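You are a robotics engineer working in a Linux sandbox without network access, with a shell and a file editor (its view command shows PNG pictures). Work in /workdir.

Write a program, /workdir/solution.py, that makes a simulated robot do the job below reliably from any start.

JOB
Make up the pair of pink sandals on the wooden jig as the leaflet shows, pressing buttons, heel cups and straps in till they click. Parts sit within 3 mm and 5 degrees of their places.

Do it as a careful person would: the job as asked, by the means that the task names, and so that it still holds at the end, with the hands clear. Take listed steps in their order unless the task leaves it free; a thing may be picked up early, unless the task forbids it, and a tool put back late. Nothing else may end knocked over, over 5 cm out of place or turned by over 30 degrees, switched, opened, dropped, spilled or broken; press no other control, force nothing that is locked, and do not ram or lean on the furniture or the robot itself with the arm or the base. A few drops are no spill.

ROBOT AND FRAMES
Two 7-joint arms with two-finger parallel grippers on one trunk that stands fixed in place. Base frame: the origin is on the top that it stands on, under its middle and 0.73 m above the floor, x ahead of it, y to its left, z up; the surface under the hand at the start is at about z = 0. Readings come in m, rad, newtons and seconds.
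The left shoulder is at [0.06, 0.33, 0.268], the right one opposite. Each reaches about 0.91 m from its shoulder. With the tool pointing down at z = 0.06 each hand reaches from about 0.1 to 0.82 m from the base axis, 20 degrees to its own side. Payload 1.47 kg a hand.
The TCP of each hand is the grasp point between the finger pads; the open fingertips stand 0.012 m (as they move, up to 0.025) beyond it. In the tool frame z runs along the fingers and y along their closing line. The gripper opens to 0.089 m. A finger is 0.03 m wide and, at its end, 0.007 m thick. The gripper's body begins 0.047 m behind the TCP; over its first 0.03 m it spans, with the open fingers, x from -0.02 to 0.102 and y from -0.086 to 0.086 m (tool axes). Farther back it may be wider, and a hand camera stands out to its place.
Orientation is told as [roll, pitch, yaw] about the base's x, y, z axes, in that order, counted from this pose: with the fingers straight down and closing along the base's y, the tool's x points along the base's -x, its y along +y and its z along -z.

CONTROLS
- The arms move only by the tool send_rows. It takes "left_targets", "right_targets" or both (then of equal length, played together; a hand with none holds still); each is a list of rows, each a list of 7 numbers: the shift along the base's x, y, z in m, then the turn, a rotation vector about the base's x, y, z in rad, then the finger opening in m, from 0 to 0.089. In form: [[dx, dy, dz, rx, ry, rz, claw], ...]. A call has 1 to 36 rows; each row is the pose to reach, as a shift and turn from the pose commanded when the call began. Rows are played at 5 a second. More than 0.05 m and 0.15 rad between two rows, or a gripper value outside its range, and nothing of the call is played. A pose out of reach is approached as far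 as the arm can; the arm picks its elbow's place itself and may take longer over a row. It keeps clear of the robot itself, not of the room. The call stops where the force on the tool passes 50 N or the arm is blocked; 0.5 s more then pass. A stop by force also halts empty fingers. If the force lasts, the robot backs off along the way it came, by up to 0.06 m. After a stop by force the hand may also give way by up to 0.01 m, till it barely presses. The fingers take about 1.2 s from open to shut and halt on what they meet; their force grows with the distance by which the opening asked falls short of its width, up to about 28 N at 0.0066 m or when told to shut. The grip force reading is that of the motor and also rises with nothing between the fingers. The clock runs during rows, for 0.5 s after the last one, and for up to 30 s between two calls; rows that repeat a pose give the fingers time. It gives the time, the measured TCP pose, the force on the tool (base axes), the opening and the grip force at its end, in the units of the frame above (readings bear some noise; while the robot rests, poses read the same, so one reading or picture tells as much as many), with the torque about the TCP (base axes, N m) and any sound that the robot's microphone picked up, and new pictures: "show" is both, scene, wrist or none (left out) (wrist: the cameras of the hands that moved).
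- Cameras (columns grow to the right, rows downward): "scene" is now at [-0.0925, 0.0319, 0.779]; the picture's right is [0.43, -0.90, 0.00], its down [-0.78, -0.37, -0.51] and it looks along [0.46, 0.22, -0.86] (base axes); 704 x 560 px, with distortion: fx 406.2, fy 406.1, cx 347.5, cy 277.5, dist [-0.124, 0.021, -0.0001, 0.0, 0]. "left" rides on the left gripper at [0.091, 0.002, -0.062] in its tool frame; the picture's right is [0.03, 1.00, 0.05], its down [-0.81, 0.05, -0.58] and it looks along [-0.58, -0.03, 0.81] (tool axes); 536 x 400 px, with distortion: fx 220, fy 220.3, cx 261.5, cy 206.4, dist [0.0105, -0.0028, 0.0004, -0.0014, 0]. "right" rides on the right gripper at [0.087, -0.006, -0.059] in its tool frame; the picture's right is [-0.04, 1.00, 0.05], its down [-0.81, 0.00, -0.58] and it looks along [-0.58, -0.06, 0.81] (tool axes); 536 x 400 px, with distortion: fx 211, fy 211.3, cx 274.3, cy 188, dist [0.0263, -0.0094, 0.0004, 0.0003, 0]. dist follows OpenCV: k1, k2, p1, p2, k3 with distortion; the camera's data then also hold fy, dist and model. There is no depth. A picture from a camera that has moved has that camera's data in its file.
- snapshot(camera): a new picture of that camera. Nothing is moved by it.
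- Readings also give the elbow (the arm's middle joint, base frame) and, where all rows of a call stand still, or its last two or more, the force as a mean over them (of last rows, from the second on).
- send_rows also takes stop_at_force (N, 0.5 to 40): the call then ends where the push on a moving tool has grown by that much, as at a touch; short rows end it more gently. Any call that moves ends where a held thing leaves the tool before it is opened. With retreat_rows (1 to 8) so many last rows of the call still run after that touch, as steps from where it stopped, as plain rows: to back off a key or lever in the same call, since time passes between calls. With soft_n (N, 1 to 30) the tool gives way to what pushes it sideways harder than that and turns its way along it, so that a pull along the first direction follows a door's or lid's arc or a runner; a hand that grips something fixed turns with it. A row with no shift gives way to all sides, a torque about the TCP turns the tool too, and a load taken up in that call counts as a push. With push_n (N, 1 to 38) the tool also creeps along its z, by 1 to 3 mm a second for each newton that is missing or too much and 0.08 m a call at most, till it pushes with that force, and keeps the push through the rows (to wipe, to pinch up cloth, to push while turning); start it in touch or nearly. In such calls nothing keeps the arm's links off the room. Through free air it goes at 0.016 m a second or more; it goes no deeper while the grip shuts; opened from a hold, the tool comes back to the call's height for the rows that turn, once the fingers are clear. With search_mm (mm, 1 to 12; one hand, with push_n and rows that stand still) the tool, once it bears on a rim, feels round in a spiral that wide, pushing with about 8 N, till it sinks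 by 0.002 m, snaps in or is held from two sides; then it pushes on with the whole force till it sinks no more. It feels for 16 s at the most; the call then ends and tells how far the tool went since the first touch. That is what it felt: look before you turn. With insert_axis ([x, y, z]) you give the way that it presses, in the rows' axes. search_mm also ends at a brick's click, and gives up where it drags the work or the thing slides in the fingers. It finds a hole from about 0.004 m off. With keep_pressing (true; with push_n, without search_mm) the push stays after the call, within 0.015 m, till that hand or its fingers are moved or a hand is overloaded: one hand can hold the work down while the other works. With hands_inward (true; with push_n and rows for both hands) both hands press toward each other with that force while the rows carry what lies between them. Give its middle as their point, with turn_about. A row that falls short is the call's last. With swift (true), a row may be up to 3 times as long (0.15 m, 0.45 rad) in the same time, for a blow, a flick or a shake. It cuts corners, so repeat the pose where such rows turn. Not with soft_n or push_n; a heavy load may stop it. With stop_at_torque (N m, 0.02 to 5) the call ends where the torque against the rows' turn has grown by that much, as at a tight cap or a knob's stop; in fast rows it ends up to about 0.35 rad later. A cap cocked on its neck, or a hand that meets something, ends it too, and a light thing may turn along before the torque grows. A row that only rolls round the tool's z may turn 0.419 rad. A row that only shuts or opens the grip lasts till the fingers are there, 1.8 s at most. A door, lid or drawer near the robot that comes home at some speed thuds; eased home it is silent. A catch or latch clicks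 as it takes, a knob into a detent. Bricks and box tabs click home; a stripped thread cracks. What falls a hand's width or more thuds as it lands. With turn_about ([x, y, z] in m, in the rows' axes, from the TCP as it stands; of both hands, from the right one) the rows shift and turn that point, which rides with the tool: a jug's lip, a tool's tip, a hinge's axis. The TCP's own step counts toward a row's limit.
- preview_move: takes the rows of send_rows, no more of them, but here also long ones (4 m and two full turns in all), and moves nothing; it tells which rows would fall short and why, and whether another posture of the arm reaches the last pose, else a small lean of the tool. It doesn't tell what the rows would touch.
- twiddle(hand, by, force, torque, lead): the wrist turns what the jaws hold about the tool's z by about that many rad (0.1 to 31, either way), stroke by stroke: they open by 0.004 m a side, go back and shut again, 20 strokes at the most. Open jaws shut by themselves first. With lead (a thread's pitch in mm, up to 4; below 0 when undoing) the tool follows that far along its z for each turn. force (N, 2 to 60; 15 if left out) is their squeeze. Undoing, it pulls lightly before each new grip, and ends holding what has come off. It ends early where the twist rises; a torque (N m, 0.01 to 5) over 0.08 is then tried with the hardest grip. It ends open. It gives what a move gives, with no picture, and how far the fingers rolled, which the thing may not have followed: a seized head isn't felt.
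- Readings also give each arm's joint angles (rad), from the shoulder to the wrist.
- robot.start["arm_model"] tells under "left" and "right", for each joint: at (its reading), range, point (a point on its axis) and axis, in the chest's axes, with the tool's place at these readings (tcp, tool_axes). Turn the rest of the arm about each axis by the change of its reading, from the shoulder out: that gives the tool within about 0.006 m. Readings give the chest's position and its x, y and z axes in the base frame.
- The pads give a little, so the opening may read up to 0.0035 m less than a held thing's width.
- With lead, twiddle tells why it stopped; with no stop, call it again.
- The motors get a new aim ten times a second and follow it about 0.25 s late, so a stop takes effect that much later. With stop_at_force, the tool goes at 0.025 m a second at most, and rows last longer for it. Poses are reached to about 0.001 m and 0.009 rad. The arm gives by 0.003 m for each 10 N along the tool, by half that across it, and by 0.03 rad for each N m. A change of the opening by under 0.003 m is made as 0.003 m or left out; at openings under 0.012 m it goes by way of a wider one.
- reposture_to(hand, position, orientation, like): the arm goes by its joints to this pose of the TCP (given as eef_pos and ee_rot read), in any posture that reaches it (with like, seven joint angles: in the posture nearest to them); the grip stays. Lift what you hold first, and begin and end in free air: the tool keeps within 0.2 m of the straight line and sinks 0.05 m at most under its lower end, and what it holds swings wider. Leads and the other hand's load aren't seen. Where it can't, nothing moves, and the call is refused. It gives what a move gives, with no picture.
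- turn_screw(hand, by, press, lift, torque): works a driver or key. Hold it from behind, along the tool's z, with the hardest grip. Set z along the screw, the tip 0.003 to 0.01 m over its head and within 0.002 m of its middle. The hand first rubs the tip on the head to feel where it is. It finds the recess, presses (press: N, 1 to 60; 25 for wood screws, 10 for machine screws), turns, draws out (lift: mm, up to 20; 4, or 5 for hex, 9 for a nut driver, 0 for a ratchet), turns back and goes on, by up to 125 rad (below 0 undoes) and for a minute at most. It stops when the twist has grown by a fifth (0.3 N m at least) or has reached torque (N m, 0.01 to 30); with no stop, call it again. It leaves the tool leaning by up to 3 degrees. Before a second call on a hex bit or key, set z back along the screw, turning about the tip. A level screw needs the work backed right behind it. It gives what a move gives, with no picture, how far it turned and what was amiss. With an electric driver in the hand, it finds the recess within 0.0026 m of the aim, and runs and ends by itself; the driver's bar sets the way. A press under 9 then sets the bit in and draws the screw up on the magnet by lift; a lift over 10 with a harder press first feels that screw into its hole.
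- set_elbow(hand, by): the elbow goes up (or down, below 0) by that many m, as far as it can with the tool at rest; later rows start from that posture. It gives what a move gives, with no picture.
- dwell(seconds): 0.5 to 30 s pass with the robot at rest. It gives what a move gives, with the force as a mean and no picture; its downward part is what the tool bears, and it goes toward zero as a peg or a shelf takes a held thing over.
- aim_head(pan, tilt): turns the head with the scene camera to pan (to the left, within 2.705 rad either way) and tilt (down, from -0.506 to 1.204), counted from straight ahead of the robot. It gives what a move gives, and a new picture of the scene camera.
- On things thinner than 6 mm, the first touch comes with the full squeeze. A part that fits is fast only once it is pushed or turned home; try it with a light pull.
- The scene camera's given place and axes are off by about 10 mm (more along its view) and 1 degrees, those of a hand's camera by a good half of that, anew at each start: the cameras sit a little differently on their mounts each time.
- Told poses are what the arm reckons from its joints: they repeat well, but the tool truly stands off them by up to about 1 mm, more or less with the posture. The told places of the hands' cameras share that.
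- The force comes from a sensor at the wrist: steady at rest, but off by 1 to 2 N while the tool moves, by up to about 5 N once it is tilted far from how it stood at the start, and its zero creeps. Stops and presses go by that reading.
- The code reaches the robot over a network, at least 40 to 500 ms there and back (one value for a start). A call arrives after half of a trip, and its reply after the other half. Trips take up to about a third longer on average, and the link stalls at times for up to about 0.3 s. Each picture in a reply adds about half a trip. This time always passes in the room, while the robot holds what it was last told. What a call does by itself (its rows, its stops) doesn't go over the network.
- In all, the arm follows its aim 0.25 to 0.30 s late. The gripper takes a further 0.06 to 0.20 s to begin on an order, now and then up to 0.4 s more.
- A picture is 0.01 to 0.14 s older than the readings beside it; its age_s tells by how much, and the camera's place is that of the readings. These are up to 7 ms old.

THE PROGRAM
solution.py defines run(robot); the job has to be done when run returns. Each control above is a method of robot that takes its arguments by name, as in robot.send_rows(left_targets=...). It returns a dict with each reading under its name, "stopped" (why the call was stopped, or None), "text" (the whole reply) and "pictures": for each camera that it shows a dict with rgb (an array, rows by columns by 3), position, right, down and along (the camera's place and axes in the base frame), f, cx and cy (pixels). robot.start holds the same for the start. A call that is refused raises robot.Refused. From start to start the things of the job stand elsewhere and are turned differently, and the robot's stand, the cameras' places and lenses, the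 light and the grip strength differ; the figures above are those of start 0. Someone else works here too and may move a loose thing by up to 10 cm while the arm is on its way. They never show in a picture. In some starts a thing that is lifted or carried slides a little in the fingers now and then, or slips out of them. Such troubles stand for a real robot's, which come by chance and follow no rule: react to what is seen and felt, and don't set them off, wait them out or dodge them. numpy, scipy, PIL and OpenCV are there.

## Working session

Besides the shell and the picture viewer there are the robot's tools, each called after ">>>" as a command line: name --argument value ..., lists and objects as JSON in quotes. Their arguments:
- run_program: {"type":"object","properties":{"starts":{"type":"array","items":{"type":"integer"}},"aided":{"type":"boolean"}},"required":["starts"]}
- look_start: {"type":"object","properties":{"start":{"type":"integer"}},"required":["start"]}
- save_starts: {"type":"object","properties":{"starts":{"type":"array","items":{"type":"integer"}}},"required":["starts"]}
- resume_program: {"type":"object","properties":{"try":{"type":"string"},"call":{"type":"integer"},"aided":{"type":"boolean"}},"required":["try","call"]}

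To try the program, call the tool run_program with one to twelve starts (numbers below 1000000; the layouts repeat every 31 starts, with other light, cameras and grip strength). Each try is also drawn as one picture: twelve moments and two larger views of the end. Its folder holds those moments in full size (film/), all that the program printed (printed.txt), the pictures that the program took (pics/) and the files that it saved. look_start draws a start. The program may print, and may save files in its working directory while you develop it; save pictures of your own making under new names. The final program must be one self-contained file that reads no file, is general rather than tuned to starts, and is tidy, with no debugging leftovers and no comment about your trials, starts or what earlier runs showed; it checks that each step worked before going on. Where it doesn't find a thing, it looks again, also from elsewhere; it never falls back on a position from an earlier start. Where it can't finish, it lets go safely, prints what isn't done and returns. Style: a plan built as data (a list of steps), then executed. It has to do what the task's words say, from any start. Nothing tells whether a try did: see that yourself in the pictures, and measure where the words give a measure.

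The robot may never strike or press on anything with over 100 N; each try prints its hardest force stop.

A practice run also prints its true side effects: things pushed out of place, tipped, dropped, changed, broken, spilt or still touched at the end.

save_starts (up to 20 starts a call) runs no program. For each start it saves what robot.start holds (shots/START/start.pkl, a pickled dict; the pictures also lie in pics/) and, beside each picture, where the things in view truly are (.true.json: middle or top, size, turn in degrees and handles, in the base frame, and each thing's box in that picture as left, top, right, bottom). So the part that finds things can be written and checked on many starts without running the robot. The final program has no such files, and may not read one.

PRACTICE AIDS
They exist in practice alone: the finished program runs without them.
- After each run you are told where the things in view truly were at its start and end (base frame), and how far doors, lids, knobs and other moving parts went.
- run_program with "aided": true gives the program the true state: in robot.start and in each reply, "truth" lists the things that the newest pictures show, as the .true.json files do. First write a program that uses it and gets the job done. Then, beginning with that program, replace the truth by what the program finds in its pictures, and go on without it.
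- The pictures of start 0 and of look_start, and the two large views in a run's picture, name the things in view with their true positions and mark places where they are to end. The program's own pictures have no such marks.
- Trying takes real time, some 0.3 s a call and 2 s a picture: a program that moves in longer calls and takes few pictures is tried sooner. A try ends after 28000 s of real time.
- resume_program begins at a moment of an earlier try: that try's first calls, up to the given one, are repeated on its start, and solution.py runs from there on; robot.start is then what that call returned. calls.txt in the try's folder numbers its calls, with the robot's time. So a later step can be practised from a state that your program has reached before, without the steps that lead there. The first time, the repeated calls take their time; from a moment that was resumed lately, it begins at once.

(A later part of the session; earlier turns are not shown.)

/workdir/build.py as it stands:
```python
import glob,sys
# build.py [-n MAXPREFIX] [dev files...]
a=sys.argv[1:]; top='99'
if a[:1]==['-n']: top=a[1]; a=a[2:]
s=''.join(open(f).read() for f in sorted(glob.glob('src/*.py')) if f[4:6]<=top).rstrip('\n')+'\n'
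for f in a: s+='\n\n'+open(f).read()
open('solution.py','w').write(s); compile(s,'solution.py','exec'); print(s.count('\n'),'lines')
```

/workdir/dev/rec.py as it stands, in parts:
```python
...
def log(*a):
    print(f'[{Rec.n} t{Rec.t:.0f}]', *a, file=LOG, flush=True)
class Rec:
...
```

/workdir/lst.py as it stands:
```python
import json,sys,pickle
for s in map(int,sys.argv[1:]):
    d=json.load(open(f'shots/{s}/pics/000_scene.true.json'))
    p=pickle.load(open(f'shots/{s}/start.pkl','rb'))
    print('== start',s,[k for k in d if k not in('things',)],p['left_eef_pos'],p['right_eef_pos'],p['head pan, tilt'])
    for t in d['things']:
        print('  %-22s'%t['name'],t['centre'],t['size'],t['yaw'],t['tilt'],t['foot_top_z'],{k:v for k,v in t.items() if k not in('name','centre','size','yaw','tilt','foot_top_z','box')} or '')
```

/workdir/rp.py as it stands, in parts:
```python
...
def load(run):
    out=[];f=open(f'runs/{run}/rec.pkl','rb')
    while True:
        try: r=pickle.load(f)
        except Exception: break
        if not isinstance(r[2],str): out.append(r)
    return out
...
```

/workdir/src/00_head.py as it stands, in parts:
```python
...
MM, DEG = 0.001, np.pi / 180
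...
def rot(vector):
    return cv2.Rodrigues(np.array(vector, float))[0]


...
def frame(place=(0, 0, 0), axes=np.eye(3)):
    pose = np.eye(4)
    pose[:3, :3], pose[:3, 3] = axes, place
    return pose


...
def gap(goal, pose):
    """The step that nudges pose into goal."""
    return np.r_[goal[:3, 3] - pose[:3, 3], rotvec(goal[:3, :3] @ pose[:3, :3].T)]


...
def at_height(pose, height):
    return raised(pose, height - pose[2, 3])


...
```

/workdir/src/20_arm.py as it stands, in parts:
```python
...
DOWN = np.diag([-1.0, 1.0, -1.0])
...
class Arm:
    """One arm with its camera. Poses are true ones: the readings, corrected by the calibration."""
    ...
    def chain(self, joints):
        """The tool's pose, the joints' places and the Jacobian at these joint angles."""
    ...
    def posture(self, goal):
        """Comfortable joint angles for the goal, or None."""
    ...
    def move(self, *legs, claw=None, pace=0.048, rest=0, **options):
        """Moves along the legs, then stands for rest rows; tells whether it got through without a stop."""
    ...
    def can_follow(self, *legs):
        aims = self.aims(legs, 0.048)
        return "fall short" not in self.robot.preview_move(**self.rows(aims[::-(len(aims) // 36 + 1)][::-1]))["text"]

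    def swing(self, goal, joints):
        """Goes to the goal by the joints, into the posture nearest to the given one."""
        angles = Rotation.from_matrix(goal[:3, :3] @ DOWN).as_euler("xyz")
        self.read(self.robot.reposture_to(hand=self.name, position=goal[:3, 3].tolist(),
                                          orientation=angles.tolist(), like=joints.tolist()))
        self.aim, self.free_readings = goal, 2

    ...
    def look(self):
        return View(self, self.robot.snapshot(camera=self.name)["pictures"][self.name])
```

```bash
cd /workdir && cat dev/mech.py dev/mech2.py; ls runs runs/*/ | head -100; python lst.py 0 27
```

```text
def run(robot):
    robot = Rec(robot); T = robot.start['truth']
    L, R = arms = Arm(robot, 'left'), Arm(robot, 'right')
    def spot(arm, az, r, z, rel, pitch): return frame(arm.shoulder*(1,1,0) + rot(Z*az*DEG)@(r,0,z), rot(Z*(az+rel)*DEG)@rot(Y*pitch*DEG)@DOWN)
    def travel(arm, goal, h=0.12, **kw):
        a = at_height(arm.pose, max(h, arm.pose[2,3])); b = at_height(goal, max(h, goal[2,3]))
        q = arm.posture(goal); qb = arm.solve(b, q); qa = arm.solve(a, arm.joints)
        n = int(max(abs(qb-qa).max()/.135, norm(b[:3,3]-a[:3,3])/.04))+1
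        path = [a]+[arm.chain(qa+(qb-qa)*k/n)[0] for k in range(1,n)]+[b, goal]
        t = Rec.t; ok = arm.can_follow(path)
        if not ok: arm.move(at_height(a,max(a[2,3],.2))); b = at_height(b,max(b[2,3],.2)); arm.swing(b, arm.solve(b,qb)); path = [goal]
        arm.move(*path, rest=1, **kw)
        log('travel', ok, 'dt %.1f'%(Rec.t-t), gap(goal, arm.pose)*1000, 'q', arm.joints, 'want', q)
    V = []
    for arm, m in ((R,-1),(L,1)):
        if arm is R: travel(L, spot(L, 50,.3,.32,-40,0))
        for az, r, z, rel, p in [(-45,.38,.28,30,0),(-40,.36,.2,110,30),(-10,.34,.26,180,15),(-20,.36,.2,250,30),(0,.36,.25,320,10),(35,.33,.3,320,0)]:
            travel(arm, spot(arm, az*m, r, z, rel*m, p)); V.append(arm.look())
    t = time.time(); cloud = calibrate(arms, V); log('cal', time.time()-t, len(cloud), [(gap(a.mount,a.told_mount)*1000, a.joint_errors*1000) for a in arms])
    def tr(name, i=0):
        k = [k for k in T if name in k['name']][i]; return k, frame(k['centre'], rot(Z*k['yaw']*DEG))
    s = tr('outsole')[0]['size'][0]/.175; z0 = tr('outsole')[0]['foot_top_z'][0]
    c = (tr('buckle',0)[1]+tr('buckle',1)[1])/2
    jig = max((Fit(V, SHAPES['jig',0], at_height(c@frame((x,0,0)), z0), s, [.01,.01,.003,0,0,.03,.01], spans=(9,7,4,2.5,1.5)) for x in np.arange(-.14,-.05,.012)), key=lambda f: f.score)
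    log('jig', jig.score, jig.pose[:3,3]*1000, jig.scale*175, inv(jig.pose)@c[:,3]*1000); s = jig.scale; z0 = jig.pose[2,3]; J = jig.pose
    arm = L
    S = J@frame(np.array([0,SANDAL_OFFSET,14])*MM*s); base, bpose = SHAPES['jig',0], J
    sg = ((-23,2.6,2), 2.7, 54)
    todo = [('outsole',1,'left black',0,(0,0,0),sg,12),('midsole',1,'left cork',0,(0,0,8.3),sg,28),('footbed',1,'left cream',0,(0,0,21.1),sg,15),
            ('button',0,'button',0,(*DOWELS[0],29.9),((0,0,2),0,23),6.5),('button',0,'button',3,(*DOWELS[1],29.9),((0,0,2),0,23),6.5),('heel cup',0,'heel',0,(*DOWELS[0],29.9),((6,0,4),0,46),7.6),
            ('buckle strap',0,'buckle',0,(*STRAPS['buckle strap']['at'],29.9),((0,0,2.5),0,46),7.6),('flower strap',0,'flower',1,(*STRAPS['flower strap']['at'],29.9),((0,0,2.5),0,61.5),7.6)]
    again = None
    while todo:
        kind, side, name, i, at, (gp, gy, w), lead = job = todo.pop(0)
        sh = SHAPES[kind,side]; k, P = tr(name,i); w *= MM*s
        if again is not None: P, again = again, None
        if kind == 'button': P[:3,:3] = rot(Z*(bearing(P[:3,3]-arm.shoulder)+1.5))
        P = P@frame(-sh.middle*s); G = frame(np.array(gp)*MM*s+Z*fingertip(w), rot(Z*(gy+180)*DEG)@DOWN)
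        log('=====', kind); travel(arm, raised(P@G,.06), claw=w+.02); v = arm.look()
        f = Fit([v], sh, P, s, [.003,.003,.0003,0,0,.03*(kind!='button'),0]); log('fit', f.score, gap(f.pose,P)*1000); P = f.pose
        arm.move(raised(P@G,.015)); arm.move(P@G, stop_at_force=6); log('down', gap(arm.pose,P@G)*1000, arm.force)
        arm.move(claw=w-(.006 if kind=='footbed' else .008)); arm.move(); sv = s*np.r_[1,arm.opening/(w+.0009) if kind in ('outsole','footbed') else 1,1]; log('grip', arm.opening*1000, w*1000, arm.force, Rec.last['left_gripper_force']); H = inv(arm.pose)@P
        goal = S@frame(np.array(at)*MM*s); lead *= MM*s
        travel(arm, raised(goal@inv(H), lead+.04))
        if arm.stopped:
            arm.move(raised(arm.pose,.1),claw=.08,rest=5); arm.look(); k = min((k for k in Rec.truth if name in k['name']), key=lambda k: norm(k['centre']-arm.pose[:3,3])); log('fell', k)
            if k['tilt']<3: again = frame(k['centre'], rot(Z*k['yaw']*DEG)); todo.insert(0,job)
            continue
        for up in (.04,.003):
            if up < .01: arm.move(raised(goal@inv(H), lead+up), rest=1)
            v = arm.look(); f = Fit([v], sh, v.tool@H, sv, [.002,.001,.001,.02,.04,.02*(kind!='button'),0], axes=v.tool[:3,:3])
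            log('held', f.score, f.count, gap(inv(v.tool)@f.pose,H)*1000, 'vs nominal', gap(inv(v.tool)@f.pose,inv(G))*1000); H = inv(v.tool)@f.pose
            b = Fit([v], base, bpose, s, [.001,.001,.0005,0,0,.005,0], spans=(4,2.5,1.5), screens=[apply(f.pose,sh.points*s)[sh.faces]])
            log('base', b.score, b.count, gap(b.pose,bpose)*1000)
            if up > .01 or side == 0: S = b.pose@inv(bpose)@S; bpose = b.pose; goal = S@frame(np.array(at)*MM*s)
        if side:
            for up in [lead*.6,.001,-.0015]:
                ok = arm.move(raised(goal@inv(H), up), pace=.005, stop_at_force=12); log('in', up*1000, gap(arm.pose@H,goal)*1000, arm.force)
        else:
            arm.move(raised(goal@inv(H), lead+.002)); log('aim', gap(arm.pose@H,goal)*1000)
            arm.move(raised(goal@inv(H), .002), pace=.002); log('in', gap(arm.pose@H,goal)*1000, arm.force)
            if gap(arm.pose@H,goal)[2]>.004: arm.move(push_n=10, search_mm=3); log('search', gap(arm.pose@H,goal)*1000, arm.force)
            for F in (6,10):
                arm.move(push_n=F, rest=3); log('push', F, gap(arm.pose@H,goal)*1000, arm.force)
        here = arm.pose@H
        arm.move(claw=w+.012); arm.move(raised(goal@inv(H),.04), rest=1); v = arm.look()
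        if not side:
            f = Fit([v], sh, here, s, [.002,.002,.002,.02,.02,.02*(kind!='button'),0], spans=(4,2.5,1.5)); log('before', f.score, gap(f.pose,goal)*1000, [(k['centre'],k['yaw'],k['tilt'],k['foot_top_z']) for k in Rec.truth if name in k['name'] and norm(k['centre']-goal[:3,3])<.03])
            cw, px, top = {'button':(0,0,9.7),'heel cup':(.034*s,13,31.8),'buckle strap':(0,0,44.5),'flower strap':(0,0,33.6)}[kind]
            g = goal@frame(np.array([px,0,top])*MM*s+Z*fingertip(cw), rot(Z*np.pi)@DOWN)
            arm.move(raised(g,.015), claw=cw); arm.move(rest=3); arm.move(raised(g,.005))
            for F in (6,12,18,24,30,38):
                arm.move(push_n=F, rest=4); log('press', F, gap(arm.pose,g)[:3]*1000, arm.force)
            arm.move(raised(g,.015)); arm.move(raised(g,.04), claw=.07, rest=3); v = arm.look()
        f = Fit([v], sh, goal, s, [.002,.002,.001,0,0,.02*(kind!='button'),0], spans=(4,2.5,1.5)); log('after', f.score, gap(f.pose,goal)*1000, apply(f.pose,sh.middle*s)*1000, [(k['centre'],k['yaw'],k['tilt'],k['foot_top_z']) for k in Rec.truth if name in k['name'] and norm(k['centre']-goal[:3,3])<.03])
        if side: S = at_height(f.pose, S[2,3]); base, bpose = sh, at_height(f.pose, goal[2,3])
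def run(robot):
    robot = Rec(robot); robot.start = dict(robot.dwell(seconds=.5), pictures=robot.snapshot(camera='left')['pictures'], arm_model={'left': {'at': [-0.98384, -0.62989, 0.36949, 2.4398, 0.22113, 1.30516, 2.40227], 'range': [[-3.05433, 3.05433], [-2.02458, 2.05949], [-3.05433, 3.05433], [-0.05236, 3.15905], [-3.05433, 3.05433], [-1.65806, 3.10669], [-3.05433, 3.05433]], 'point': [[0.06, 0.33, 0.0], [0.06, 0.33, 0.0], [-0.0356, 0.1863, 0.2368], [0.0021, 0.2087, 0.2656], [0.2724, 0.4323, 0.2487], [0.2724, 0.4323, 0.2487], [0.3284, 0.4836, 0.1517]], 'axis': [[0.0, 0.0, -1.0], [-0.8326, 0.5538, 0.0], [0.3262, 0.4905, -0.8081], [-0.6148, 0.7594, 0.2127], [-0.7127, -0.6505, 0.2625], [-0.6739, 0.7388, 0.0012], [0.0008, -0.0008, 1.0]], 'slides': [False, False, False, False, False, False, False], 'tcp': [0.3283, 0.4837, 0.0019], 'tool_axes': [[-1.0, -0.0002, 0.0008], [-0.0002, 1.0, 0.0008], [-0.0008, 0.0008, -1.0]]}, 'right': {'at': [0.70651, 0.30631, 0.0918, 1.61775, -0.0295, 1.21876, -2.33682], 'range': [[-3.05433, 3.05433], [-2.02458, 2.05949], [-3.05433, 3.05433], [-0.05236, 3.15905], [-3.05433, 3.05433], [-1.65806, 3.10669], [-3.05433, 3.05433]], 'point': [[0.06, -0.33, 0.0], [0.06, -0.33, 0.0], [0.1272, -0.2727, 0.2794], [0.162, -0.2366, 0.2636], [0.4052, 0.0126, 0.2183], [0.4052, 0.0126, 0.2183], [0.4579, 0.0673, 0.1213]], 'axis': [[0.0, 0.0, 1.0], [-0.6492, 0.7606, 0.0], [0.2293, 0.1957, 0.9535], [-0.7129, 0.7007, 0.0276], [0.6512, 0.6761, -0.3447], [-0.7203, 0.6937, -0.0001], [0.0002, 0.0001, -1.0]], 'slides': [False, False, False, False, False, False, False], 'tcp': [0.4579, 0.0673, -0.0285], 'tool_axes': [[-1.0, 0.0005, -0.0002], [0.0005, 1.0, 0.0001], [0.0002, 0.0001, -1.0]]}})
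    L = Arm(robot, 'left')
    def spot(arm, az, r, z, rel, pitch): return frame(arm.shoulder*(1,1,0) + rot(Z*az*DEG)@(r,0,z), rot(Z*(az+rel)*DEG)@rot(Y*pitch*DEG)@DOWN)
    def travel(arm, goal, h=0.12, **kw):
        a = at_height(arm.pose, max(h, arm.pose[2,3])); b = at_height(goal, max(h, goal[2,3]))
        q = arm.posture(goal); qb = arm.solve(b, q); qa = arm.solve(a, arm.joints)
        n = int(max(abs(qb-qa).max()/.135, norm(b[:3,3]-a[:3,3])/.04))+1
        path = [a]+[arm.chain(qa+(qb-qa)*k/n)[0] for k in range(1,n)]+[b, goal]
        t = Rec.t; ok = arm.can_follow(path)
        if not ok: arm.move(at_height(a,max(a[2,3],.2))); b = at_height(b,max(b[2,3],.2)); arm.swing(b, arm.solve(b,qb)); path = [goal]
        arm.move(*path, rest=1, **kw)
        log('travel', ok, 'dt %.1f'%(Rec.t-t), gap(goal, arm.pose)*1000, 'q', arm.joints, 'want', q)
    L.mount=np.array([[0.028712665125489544, -0.8260193334999686, -0.562909978189816, 0.08663040917902032], [0.9995596697059834, 0.027944106796255176, 0.009979658943305826, -0.002664018587704617], [0.007486625318307447, -0.5629486544789205, 0.8264579619446569, -0.059171670737332455], [0.0, 0.0, 0.0, 1.0]]); L.joint_errors=np.array([0.001388857965742567, 0.0010099524249881184, -0.00046932782678834375, 0.0007556619400780934, 0.0007009720967894688, -0.001137862050437677, 5.360561365461853e-06]); T=[{'name': 'left black outsole', 'centre': [0.433, 0.44, 0.013], 'size': [0.179, 0.072, 0.037], 'yaw': -23.0, 'tilt': 0, 'foot_top_z': [-0.006, 0.032]}, {'name': 'left cork midsole', 'centre': [0.298, 0.004, 0.001], 'size': [0.179, 0.072, 0.013], 'yaw': 167.0, 'tilt': 0, 'foot_top_z': [-0.006, 0.008]}, {'name': 'left cream footbed', 'centre': [0.48, 0.616, -0.001], 'size': [0.179, 0.072, 0.009], 'yaw': -26.0, 'tilt': 0, 'foot_top_z': [-0.006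, 0.004]}, {'name': 'right black outsole', 'centre': [0.291, 0.101, 0.013], 'size': [0.179, 0.072, 0.037], 'yaw': -23.0, 'tilt': 0, 'foot_top_z': [-0.006, 0.032]}, {'name': 'right cork midsole', 'centre': [0.458, 0.529, 0.001], 'size': [0.179, 0.072, 0.013], 'yaw': 163.0, 'tilt': 0, 'foot_top_z': [-0.006, 0.008]}, {'name': 'right cream footbed', 'centre': [0.278, -0.098, -0.001], 'size': [0.179, 0.072, 0.009], 'yaw': 10.0, 'tilt': 0, 'foot_top_z': [-0.006, 0.004]}, {'name': 'teal cushion button', 'centre': [0.3, 0.461, -0.001], 'size': [0.024, 0.024, 0.01], 'yaw': -19.0, 'tilt': 0, 'foot_top_z': [-0.006, 0.004]}, {'name': 'teal cushion button', 'centre': [0.182, 0.265, -0.001], 'size': [0.024, 0.024, 0.01], 'yaw': 148.0, 'tilt': 0, 'foot_top_z': [-0.006, 0.004]}, {'name': 'pink heel cup', 'centre': [0.583, 0.416, 0.02], 'size': [0.048, 0.047, 0.043], 'yaw': -13.0, 'tilt': 0, 'foot_top_z': [-0.001, 0.042]}, {'name': 'pink buckle strap', 'centre': [0.607, 0.497, 0.026], 'size': [0.02, 0.047, 0.053], 'yaw': -13.0, 'tilt': 0, 'foot_top_z': [-0.001, 0.052]}, {'name': 'pink flower strap', 'centre': [0.741, 0.479, 0.005], 'size': [0.022, 0.063, 0.042], 'yaw': 164.0, 'tilt': 88, 'foot_top_z': [-0.007, 0.016]}, {'name': 'teal cushion button', 'centre': [0.314, 0.189, -0.001], 'size': [0.024, 0.024, 0.01], 'yaw': 161.0, 'tilt': 0, 'foot_top_z': [-0.006, 0.004]}, {'name': 'teal cushion button', 'centre': [0.261, 0.294, -0.001], 'size': [0.024, 0.024, 0.01], 'yaw': 139.0, 'tilt': 0, 'foot_top_z': [-0.006, 0.004]}, {'name': 'pink heel cup', 'centre': [0.54, -0.114, 0.016], 'size': [0.048, 0.047, 0.043], 'yaw': 164.0, 'tilt': 0, 'foot_top_z': [-0.006, 0.037]}, {'name': 'pink buckle strap', 'centre': [0.484, -0.039, 0.026], 'size': [0.02, 0.047, 0.053], 'yaw': -13.0, 'tilt': 0, 'foot_top_z':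 [-0.001, 0.052]}, {'name': 'pink flower strap', 'centre': [0.463, -0.129, 0.02], 'size': [0.022, 0.063, 0.042], 'yaw': -13.0, 'tilt': 0, 'foot_top_z': [-0.001, 0.041]}]
    def tr(name, i=0):
        k = [k for k in T if name in k['name']][i]; return k, frame(k['centre'], rot(Z*k['yaw']*DEG))
    s=178.5/175; arm=L; S=frame((.4768,.3082,.0096),rot(Z*-12.6*DEG)); base,bpose=SHAPES['footbed',1],raised(S,.0215)
    sg = ((-23,2.6,2), 2.7, 54)
    todo = [('outsole',1,'left black',0,(0,0,0),sg,12),('midsole',1,'left cork',0,(0,0,8.3),sg,28),('footbed',1,'left cream',0,(0,0,21.1),sg,15),
            ('button',0,'button',0,(*DOWELS[0],29.9),((0,0,2),0,23),6.5),('button',0,'button',3,(*DOWELS[1],29.9),((0,0,2),0,23),6.5),('heel cup',0,'heel',0,(*DOWELS[0],29.9),((6,0,4),0,46),7.6),
            ('buckle strap',0,'buckle',0,(*STRAPS['buckle strap']['at'],29.9),((0,0,2.5),0,46),7.6),('flower strap',0,'flower',1,(*STRAPS['flower strap']['at'],29.9),((0,0,2.5),0,61.5),7.6)]
    again = None; todo=todo[5:]
    while todo:
        kind, side, name, i, at, (gp, gy, w), lead = job = todo.pop(0)
        sh = SHAPES[kind,side]; k, P = tr(name,i); w *= MM*s
        if again is not None: P, again = again, None
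        if kind == 'button': P[:3,:3] = rot(Z*(bearing(P[:3,3]-arm.shoulder)+1.5))
        P = P@frame(-sh.middle*s); G = frame(np.array(gp)*MM*s+Z*fingertip(w), rot(Z*(gy+180)*DEG)@DOWN)
        log('=====', kind); travel(arm, raised(P@G,.06), claw=w+.02); v = arm.look()
        f = Fit([v], sh, P, s, [.003,.003,.0003,0,0,.03*(kind!='button'),0]); log('fit', f.score, gap(f.pose,P)*1000); P = f.pose
        arm.move(raised(P@G,.015)); arm.move(P@G, stop_at_force=6); log('down', gap(arm.pose,P@G)*1000, arm.force)
        arm.move(claw=w-(.006 if kind=='footbed' else .008)); arm.move(); sv = s*np.r_[1,arm.opening/(w+.0009) if kind in ('outsole','footbed') else 1,1]; log('grip', arm.opening*1000, w*1000, arm.force, Rec.last['left_gripper_force']); H = inv(arm.pose)@P
        goal = S@frame(np.array(at)*MM*s); lead *= MM*s
        travel(arm, raised(goal@inv(H), lead+.04))
        if arm.stopped:
            arm.move(raised(arm.pose,.1),claw=.08,rest=5); arm.look(); k = min((k for k in Rec.truth if name in k['name']), key=lambda k: norm(k['centre']-arm.pose[:3,3])); log('fell', k)
            if k['tilt']<3: again = frame(k['centre'], rot(Z*k['yaw']*DEG)); todo.insert(0,job)
            continue
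        for up in (.04,.003):
            if up < .01: arm.move(raised(goal@inv(H), lead+up), rest=1)
            v = arm.look(); f = Fit([v], sh, v.tool@H, sv, [.002,.001,.001,.02,.04,.02*(kind!='button'),0], axes=v.tool[:3,:3])
            log('held', f.score, f.count, gap(inv(v.tool)@f.pose,H)*1000, 'vs nominal', gap(inv(v.tool)@f.pose,inv(G))*1000); H = inv(v.tool)@f.pose
            b = Fit([v], base, bpose, s, [.001,.001,.0005,0,0,.005,0], spans=(4,2.5,1.5), screens=[apply(f.pose,sh.points*s)[sh.faces]])
            log('base', b.score, b.count, gap(b.pose,bpose)*1000)
            if up > .01 or side == 0: S = b.pose@inv(bpose)@S; bpose = b.pose; goal = S@frame(np.array(at)*MM*s)
        if side:
            for up in [lead*.6,.001,-.0015]:
                ok = arm.move(raised(goal@inv(H), up), pace=.005, stop_at_force=12); log('in', up*1000, gap(arm.pose@H,goal)*1000, arm.force)
        else:
            arm.move(raised(goal@inv(H), lead+.002)); log('aim', gap(arm.pose@H,goal)*1000)
            arm.move(raised(goal@inv(H), .002), pace=.002); log('in', gap(arm.pose@H,goal)*1000, arm.force)
            if gap(arm.pose@H,goal)[2]>.004: arm.move(push_n=10, search_mm=3); log('search', gap(arm.pose@H,goal)*1000, arm.force)
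            for F in (3,6,10):
                arm.move(push_n=F, rest=3); log('push', F, gap(arm.pose@H,goal)*1000, arm.force)
        here = arm.pose@H
        arm.move(claw=w+.012); arm.move(raised(goal@inv(H),.04), rest=1); v = arm.look()
        if not side:
            f = Fit([v], sh, here, s, [.002,.002,.002,.02,.02,.02*(kind!='button'),0], spans=(4,2.5,1.5)); log('before', f.score, gap(f.pose,goal)*1000, [(k['centre'],k['yaw'],k['tilt'],k['foot_top_z']) for k in Rec.truth if name in k['name'] and norm(k['centre']-goal[:3,3])<.03])
            cw, px, top = {'button':(0,0,9.7),'heel cup':(.034*s,13,31.8),'buckle strap':(0,0,44.5),'flower strap':(0,0,33.6)}[kind]
            g = goal@frame(np.array([px,0,top])*MM*s+Z*fingertip(cw), rot(Z*np.pi)@DOWN)
            arm.move(raised(g,.015), claw=cw); arm.move(rest=3); arm.move(raised(g,.005))
            for F in (4,8,12,16,20,24,28,33,38):
                arm.move(push_n=F, rest=4); log('press', F, gap(arm.pose,g)[:3]*1000, arm.force)
            arm.move(raised(g,.015)); arm.move(raised(g,.04), claw=.07, rest=3); v = arm.look()
        f = Fit([v], sh, goal, s, [.002,.002,.001,0,0,.02*(kind!='button'),0], spans=(4,2.5,1.5)); log('after', f.score, gap(f.pose,goal)*1000, apply(f.pose,sh.middle*s)*1000, [(k['centre'],k['yaw'],k['tilt'],k['foot_top_z']) for k in Rec.truth if name in k['name'] and norm(k['centre']-goal[:3,3])<.03])
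        if side: S = at_height(f.pose, S[2,3]); base, bpose = sh, at_height(f.pose, goal[2,3])
runs:
002_start1
004_start0
005_start1
005_start14
005_start28
006_start27
007_start27
008_start58
009_start89
010_start89
011_start58

runs/002_start1/:
pics

runs/004_start0/:
calls.txt
film
film.png
p000.pkl
p001.pkl
p002.pkl
p003.pkl
p004.pkl
p005.pkl
p006.pkl
p007.pkl
p008.pkl
p009.pkl
p010.pkl
p011.pkl
p012.pkl
p013.pkl
p014.pkl
pics
printed.txt
solution.py

runs/005_start1/:
calls.txt
film
film.png
p000.pkl
p001.pkl
p002.pkl
p003.pkl
p004.pkl
p005.pkl
p006.pkl
p007.pkl
p008.pkl
p009.pkl
p010.pkl
p011.pkl
p012.pkl
p013.pkl
p014.pkl
p015.pkl
p016.pkl
p017.pkl
p018.pkl
p019.pkl
p020.pkl
p021.pkl
p022.pkl
p023.pkl
pics
printed.txt
solution.py

runs/005_start14/:
calls.txt
film
film.png
p000.pkl
p001.pkl
p002.pkl
p003.pkl
p004.pkl
p005.pkl
p006.pkl
p007.pkl
p008.pkl
p009.pkl
p010.pkl
p011.pkl
p012.pkl
p013.pkl
p014.pkl
p015.pkl
p016.pkl
p017.pkl
pics
printed.txt
solution.py

runs/005_start28/:
calls.txt
film
== start 0 ['time_s'] [0.4004, 0.5008, 0.3238] [0.4339, -0.3301, 0.3228] [0.442, 1.04]
  left black outsole     [0.429, 0.542, 0.018] [0.178, 0.072, 0.037] 6.0 0 [0.0, 0.037] 
  left cork midsole      [0.391, 0.685, 0.006] [0.178, 0.072, 0.013] -22.0 0 [0.0, 0.013] 
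  left cream footbed     [0.473, 0.764, 0.004] [0.178, 0.072, 0.009] 152.0 0 [0.0, 0.009] 
  right black outsole    [0.363, 0.195, 0.018] [0.178, 0.072, 0.037] -11.0 0 [0.0, 0.037] 
  right cork midsole     [0.33, 0.114, 0.006] [0.178, 0.072, 0.013] -13.0 0 [0.0, 0.013] 
  right cream footbed    [0.244, 0.019, 0.004] [0.178, 0.072, 0.009] 138.0 0 [0.0, 0.009] 
  teal cushion button    [0.253, 0.498, 0.005] [0.024, 0.024, 0.01] -126.0 0 [0.0, 0.01] 
  teal cushion button    [0.271, 0.614, 0.005] [0.024, 0.024, 0.01] 86.0 0 [0.0, 0.01] 
  pink heel cup          [0.565, 0.539, 0.026] [0.048, 0.047, 0.042] -10.0 0 [0.004, 0.047] 
  pink buckle strap      [0.279, 0.418, 0.01] [0.019, 0.047, 0.053] 22.0 90 [0.0, 0.019] 
  pink flower strap      [0.71, 0.637, 0.01] [0.021, 0.062, 0.042] -37.0 88 [-0.001, 0.022] 
  teal cushion button    [0.297, 0.351, 0.005] [0.024, 0.024, 0.01] 119.0 0 [0.0, 0.01] 
  pink heel cup          [0.152, 0.277, 0.021] [0.048, 0.047, 0.042] 123.0 0 [0.0, 0.042] 
  pink buckle strap      [0.574, 0.068, 0.01] [0.019, 0.047, 0.053] 164.0 90 [0.0, 0.019] 
  pink flower strap      [0.583, -0.034, 0.01] [0.021, 0.062, 0.042] 38.0 88 [-0.001, 0.022] 
  finisher leaflet       [0.541, -0.449, 0.124] [0.394, 0.181, 0.249] -100.0 0 [0.0, 0.249] 
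== start 27 ['time_s'] [0.3693, 0.4007, 0.3075] [0.3893, 0.0421, 0.2988] [0.384, 1.026]
  left black outsole     [0.433, 0.44, 0.013] [0.179, 0.072, 0.037] -23.0 0 [-0.006, 0.032] 
  left cork midsole      [0.298, 0.004, 0.001] [0.179, 0.072, 0.013] 167.0 0 [-0.006, 0.008] 
  left cream footbed     [0.48, 0.616, -0.001] [0.179, 0.072, 0.009] -26.0 0 [-0.006, 0.004] 
  right black outsole    [0.291, 0.101, 0.013] [0.179, 0.072, 0.037] -23.0 0 [-0.006, 0.032] 
  right cork midsole     [0.458, 0.529, 0.001] [0.179, 0.072, 0.013] 163.0 0 [-0.006, 0.008] 
  right cream footbed    [0.278, -0.098, -0.001] [0.179, 0.072, 0.009] 10.0 0 [-0.006, 0.004] 
  teal cushion button    [0.3, 0.461, -0.001] [0.024, 0.024, 0.01] -19.0 0 [-0.006, 0.004] 
  teal cushion button    [0.182, 0.265, -0.001] [0.024, 0.024, 0.01] 148.0 0 [-0.006, 0.004] 
  pink heel cup          [0.583, 0.416, 0.02] [0.048, 0.047, 0.043] -13.0 0 [-0.001, 0.042] 
  pink buckle strap      [0.607, 0.497, 0.026] [0.02, 0.047, 0.053] -13.0 0 [-0.001, 0.052] 
  pink flower strap      [0.741, 0.479, 0.005] [0.022, 0.063, 0.042] 164.0 88 [-0.007, 0.016] 
  teal cushion button    [0.314, 0.189, -0.001] [0.024, 0.024, 0.01] 161.0 0 [-0.006, 0.004] 
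  teal cushion button    [0.261, 0.294, -0.001] [0.024, 0.024, 0.01] 139.0 0 [-0.006, 0.004] 
  pink heel cup          [0.54, -0.114, 0.016] [0.048, 0.047, 0.043] 164.0 0 [-0.006, 0.037] 
  pink buckle strap      [0.484, -0.039, 0.026] [0.02, 0.047, 0.053] -13.0 0 [-0.001, 0.052] 
  pink flower strap      [0.463, -0.129, 0.02] [0.022, 0.063, 0.042] -13.0 0 [-0.001, 0.041] 
```

View /workdir/start0/pics/000_scene.png

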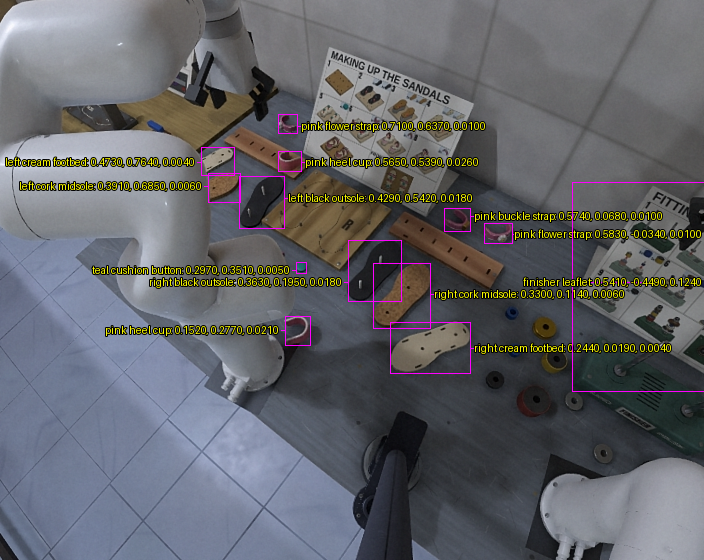

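```bash
cd /workdir && rm -f cal_*.pkl && cat > dev/survey.py <<'EOF'
SURVEY = {"right": [(25,.30,35,15),(30,.38,100,30),(20,.34,170,25),(15,.32,250,30),(50,.38,320,15),(-10,.25,300,0)],
          "left": [(45,.40,325,10),(15,.42,320,20),(-20,.42,290,5),(20,.42,220,30),(45,.36,160,25),(35,.40,100,20),(30,.36,40,15)]}
def run(robot):
    robot = Rec(robot)
    L, R = arms = Arm(robot, 'left'), Arm(robot, 'right')
    def spot(arm, az, r, rel, pitch, z=.32): return frame(arm.shoulder*(1,1,0) + rot(Z*az*DEG)@(r,0,z), rot(Z*(az+rel)*DEG)@rot(Y*pitch*DEG)@DOWN)
    def travel(arm, goal, **kw):
        qb = arm.posture(goal); qa = arm.joints
        n = int(abs(qb-qa).max()/.135)+1
        path = [arm.chain(qa+(qb-qa)*k/n)[0] for k in range(1,n)]
        path = [at_height(p, max(p[2,3],.31)) for p in path]+[goal]
        t = Rec.t; ok = arm.can_follow(path)
        if not ok: arm.swing(goal, qb); path = [goal]
        arm.move(path, rest=1, **kw)
        log('travel', ok, 'dt %.1f'%(Rec.t-t), gap(goal, arm.pose)*1000, 'q', arm.joints, 'want', qb)
    travel(L, spot(L, *SURVEY['left'][0]))
    for arm in R, L:
        for p in SURVEY[arm.name]:
            travel(arm, spot(arm, *p)); arm.look()
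EOF
python build.py dev/survey.py; python - <<'EOF'
import json,numpy as np
for s in range(31):
    T=json.load(open(f'/workdir/shots/{s}/pics/000_scene.true.json'))['things']
    P=np.array([t['centre'] for t in T if 'leaflet' not in t['name']])
    print(s,len(P),P[:,0].min(),P[:,0].max(),P[:,1].min(),P[:,1].max(),sum(t['tilt']>20 for t in T),end=' | ')
EOF
df -h /workdir | tail -1
```

```text
687 lines
0 15 0.152 0.71 -0.034 0.764 4 | 1 16 0.178 0.646 -0.081 0.723 2 | 2 16 0.133 0.627 -0.319 0.479 3 | 3 16 0.125 0.64 -0.007 0.821 4 | 4 16 0.071 0.61 -0.26 0.515 3 | 5 16 0.137 0.722 -0.444 0.379 3 | 6 16 0.182 0.601 -0.068 0.761 4 | 7 16 0.185 0.569 0.004 0.808 2 | 8 16 0.215 0.794 -0.147 0.663 3 | 9 16 0.141 0.711 0.008 0.782 3 | 10 16 0.162 0.676 -0.141 0.684 2 | 11 16 0.186 0.664 -0.159 0.773 2 | 12 16 0.087 0.657 -0.381 0.438 4 | 13 16 0.07 0.616 -0.338 0.441 3 | 14 16 0.14 0.64 -0.357 0.464 3 | 15 16 0.154 0.723 -0.093 0.769 3 | 16 16 0.149 0.661 -0.171 0.711 3 | 17 16 0.143 0.771 -0.004 0.767 4 | 18 16 0.027 0.628 -0.285 0.519 3 | 19 16 0.157 0.638 -0.424 0.404 4 | 20 16 0.115 0.568 -0.399 0.381 3 | 21 15 0.132 0.661 -0.244 0.53 3 | 22 16 0.128 0.577 -0.394 0.45 2 | 23 16 0.128 0.64 -0.412 0.383 3 | 24 16 0.09 0.656 -0.343 0.489 4 | 25 16 0.101 0.612 -0.462 0.407 3 | 26 16 0.006 0.571 0.061 0.856 2 | 27 16 0.182 0.741 -0.129 0.616 1 | 28 16 0.11 0.723 -0.081 0.717 3 | 29 15 0.079 0.562 -0.363 0.448 3 | 30 15 0.082 0.765 -0.204 0.681 4 | /dev/vda        252G  1.9G   80G   3% /
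```

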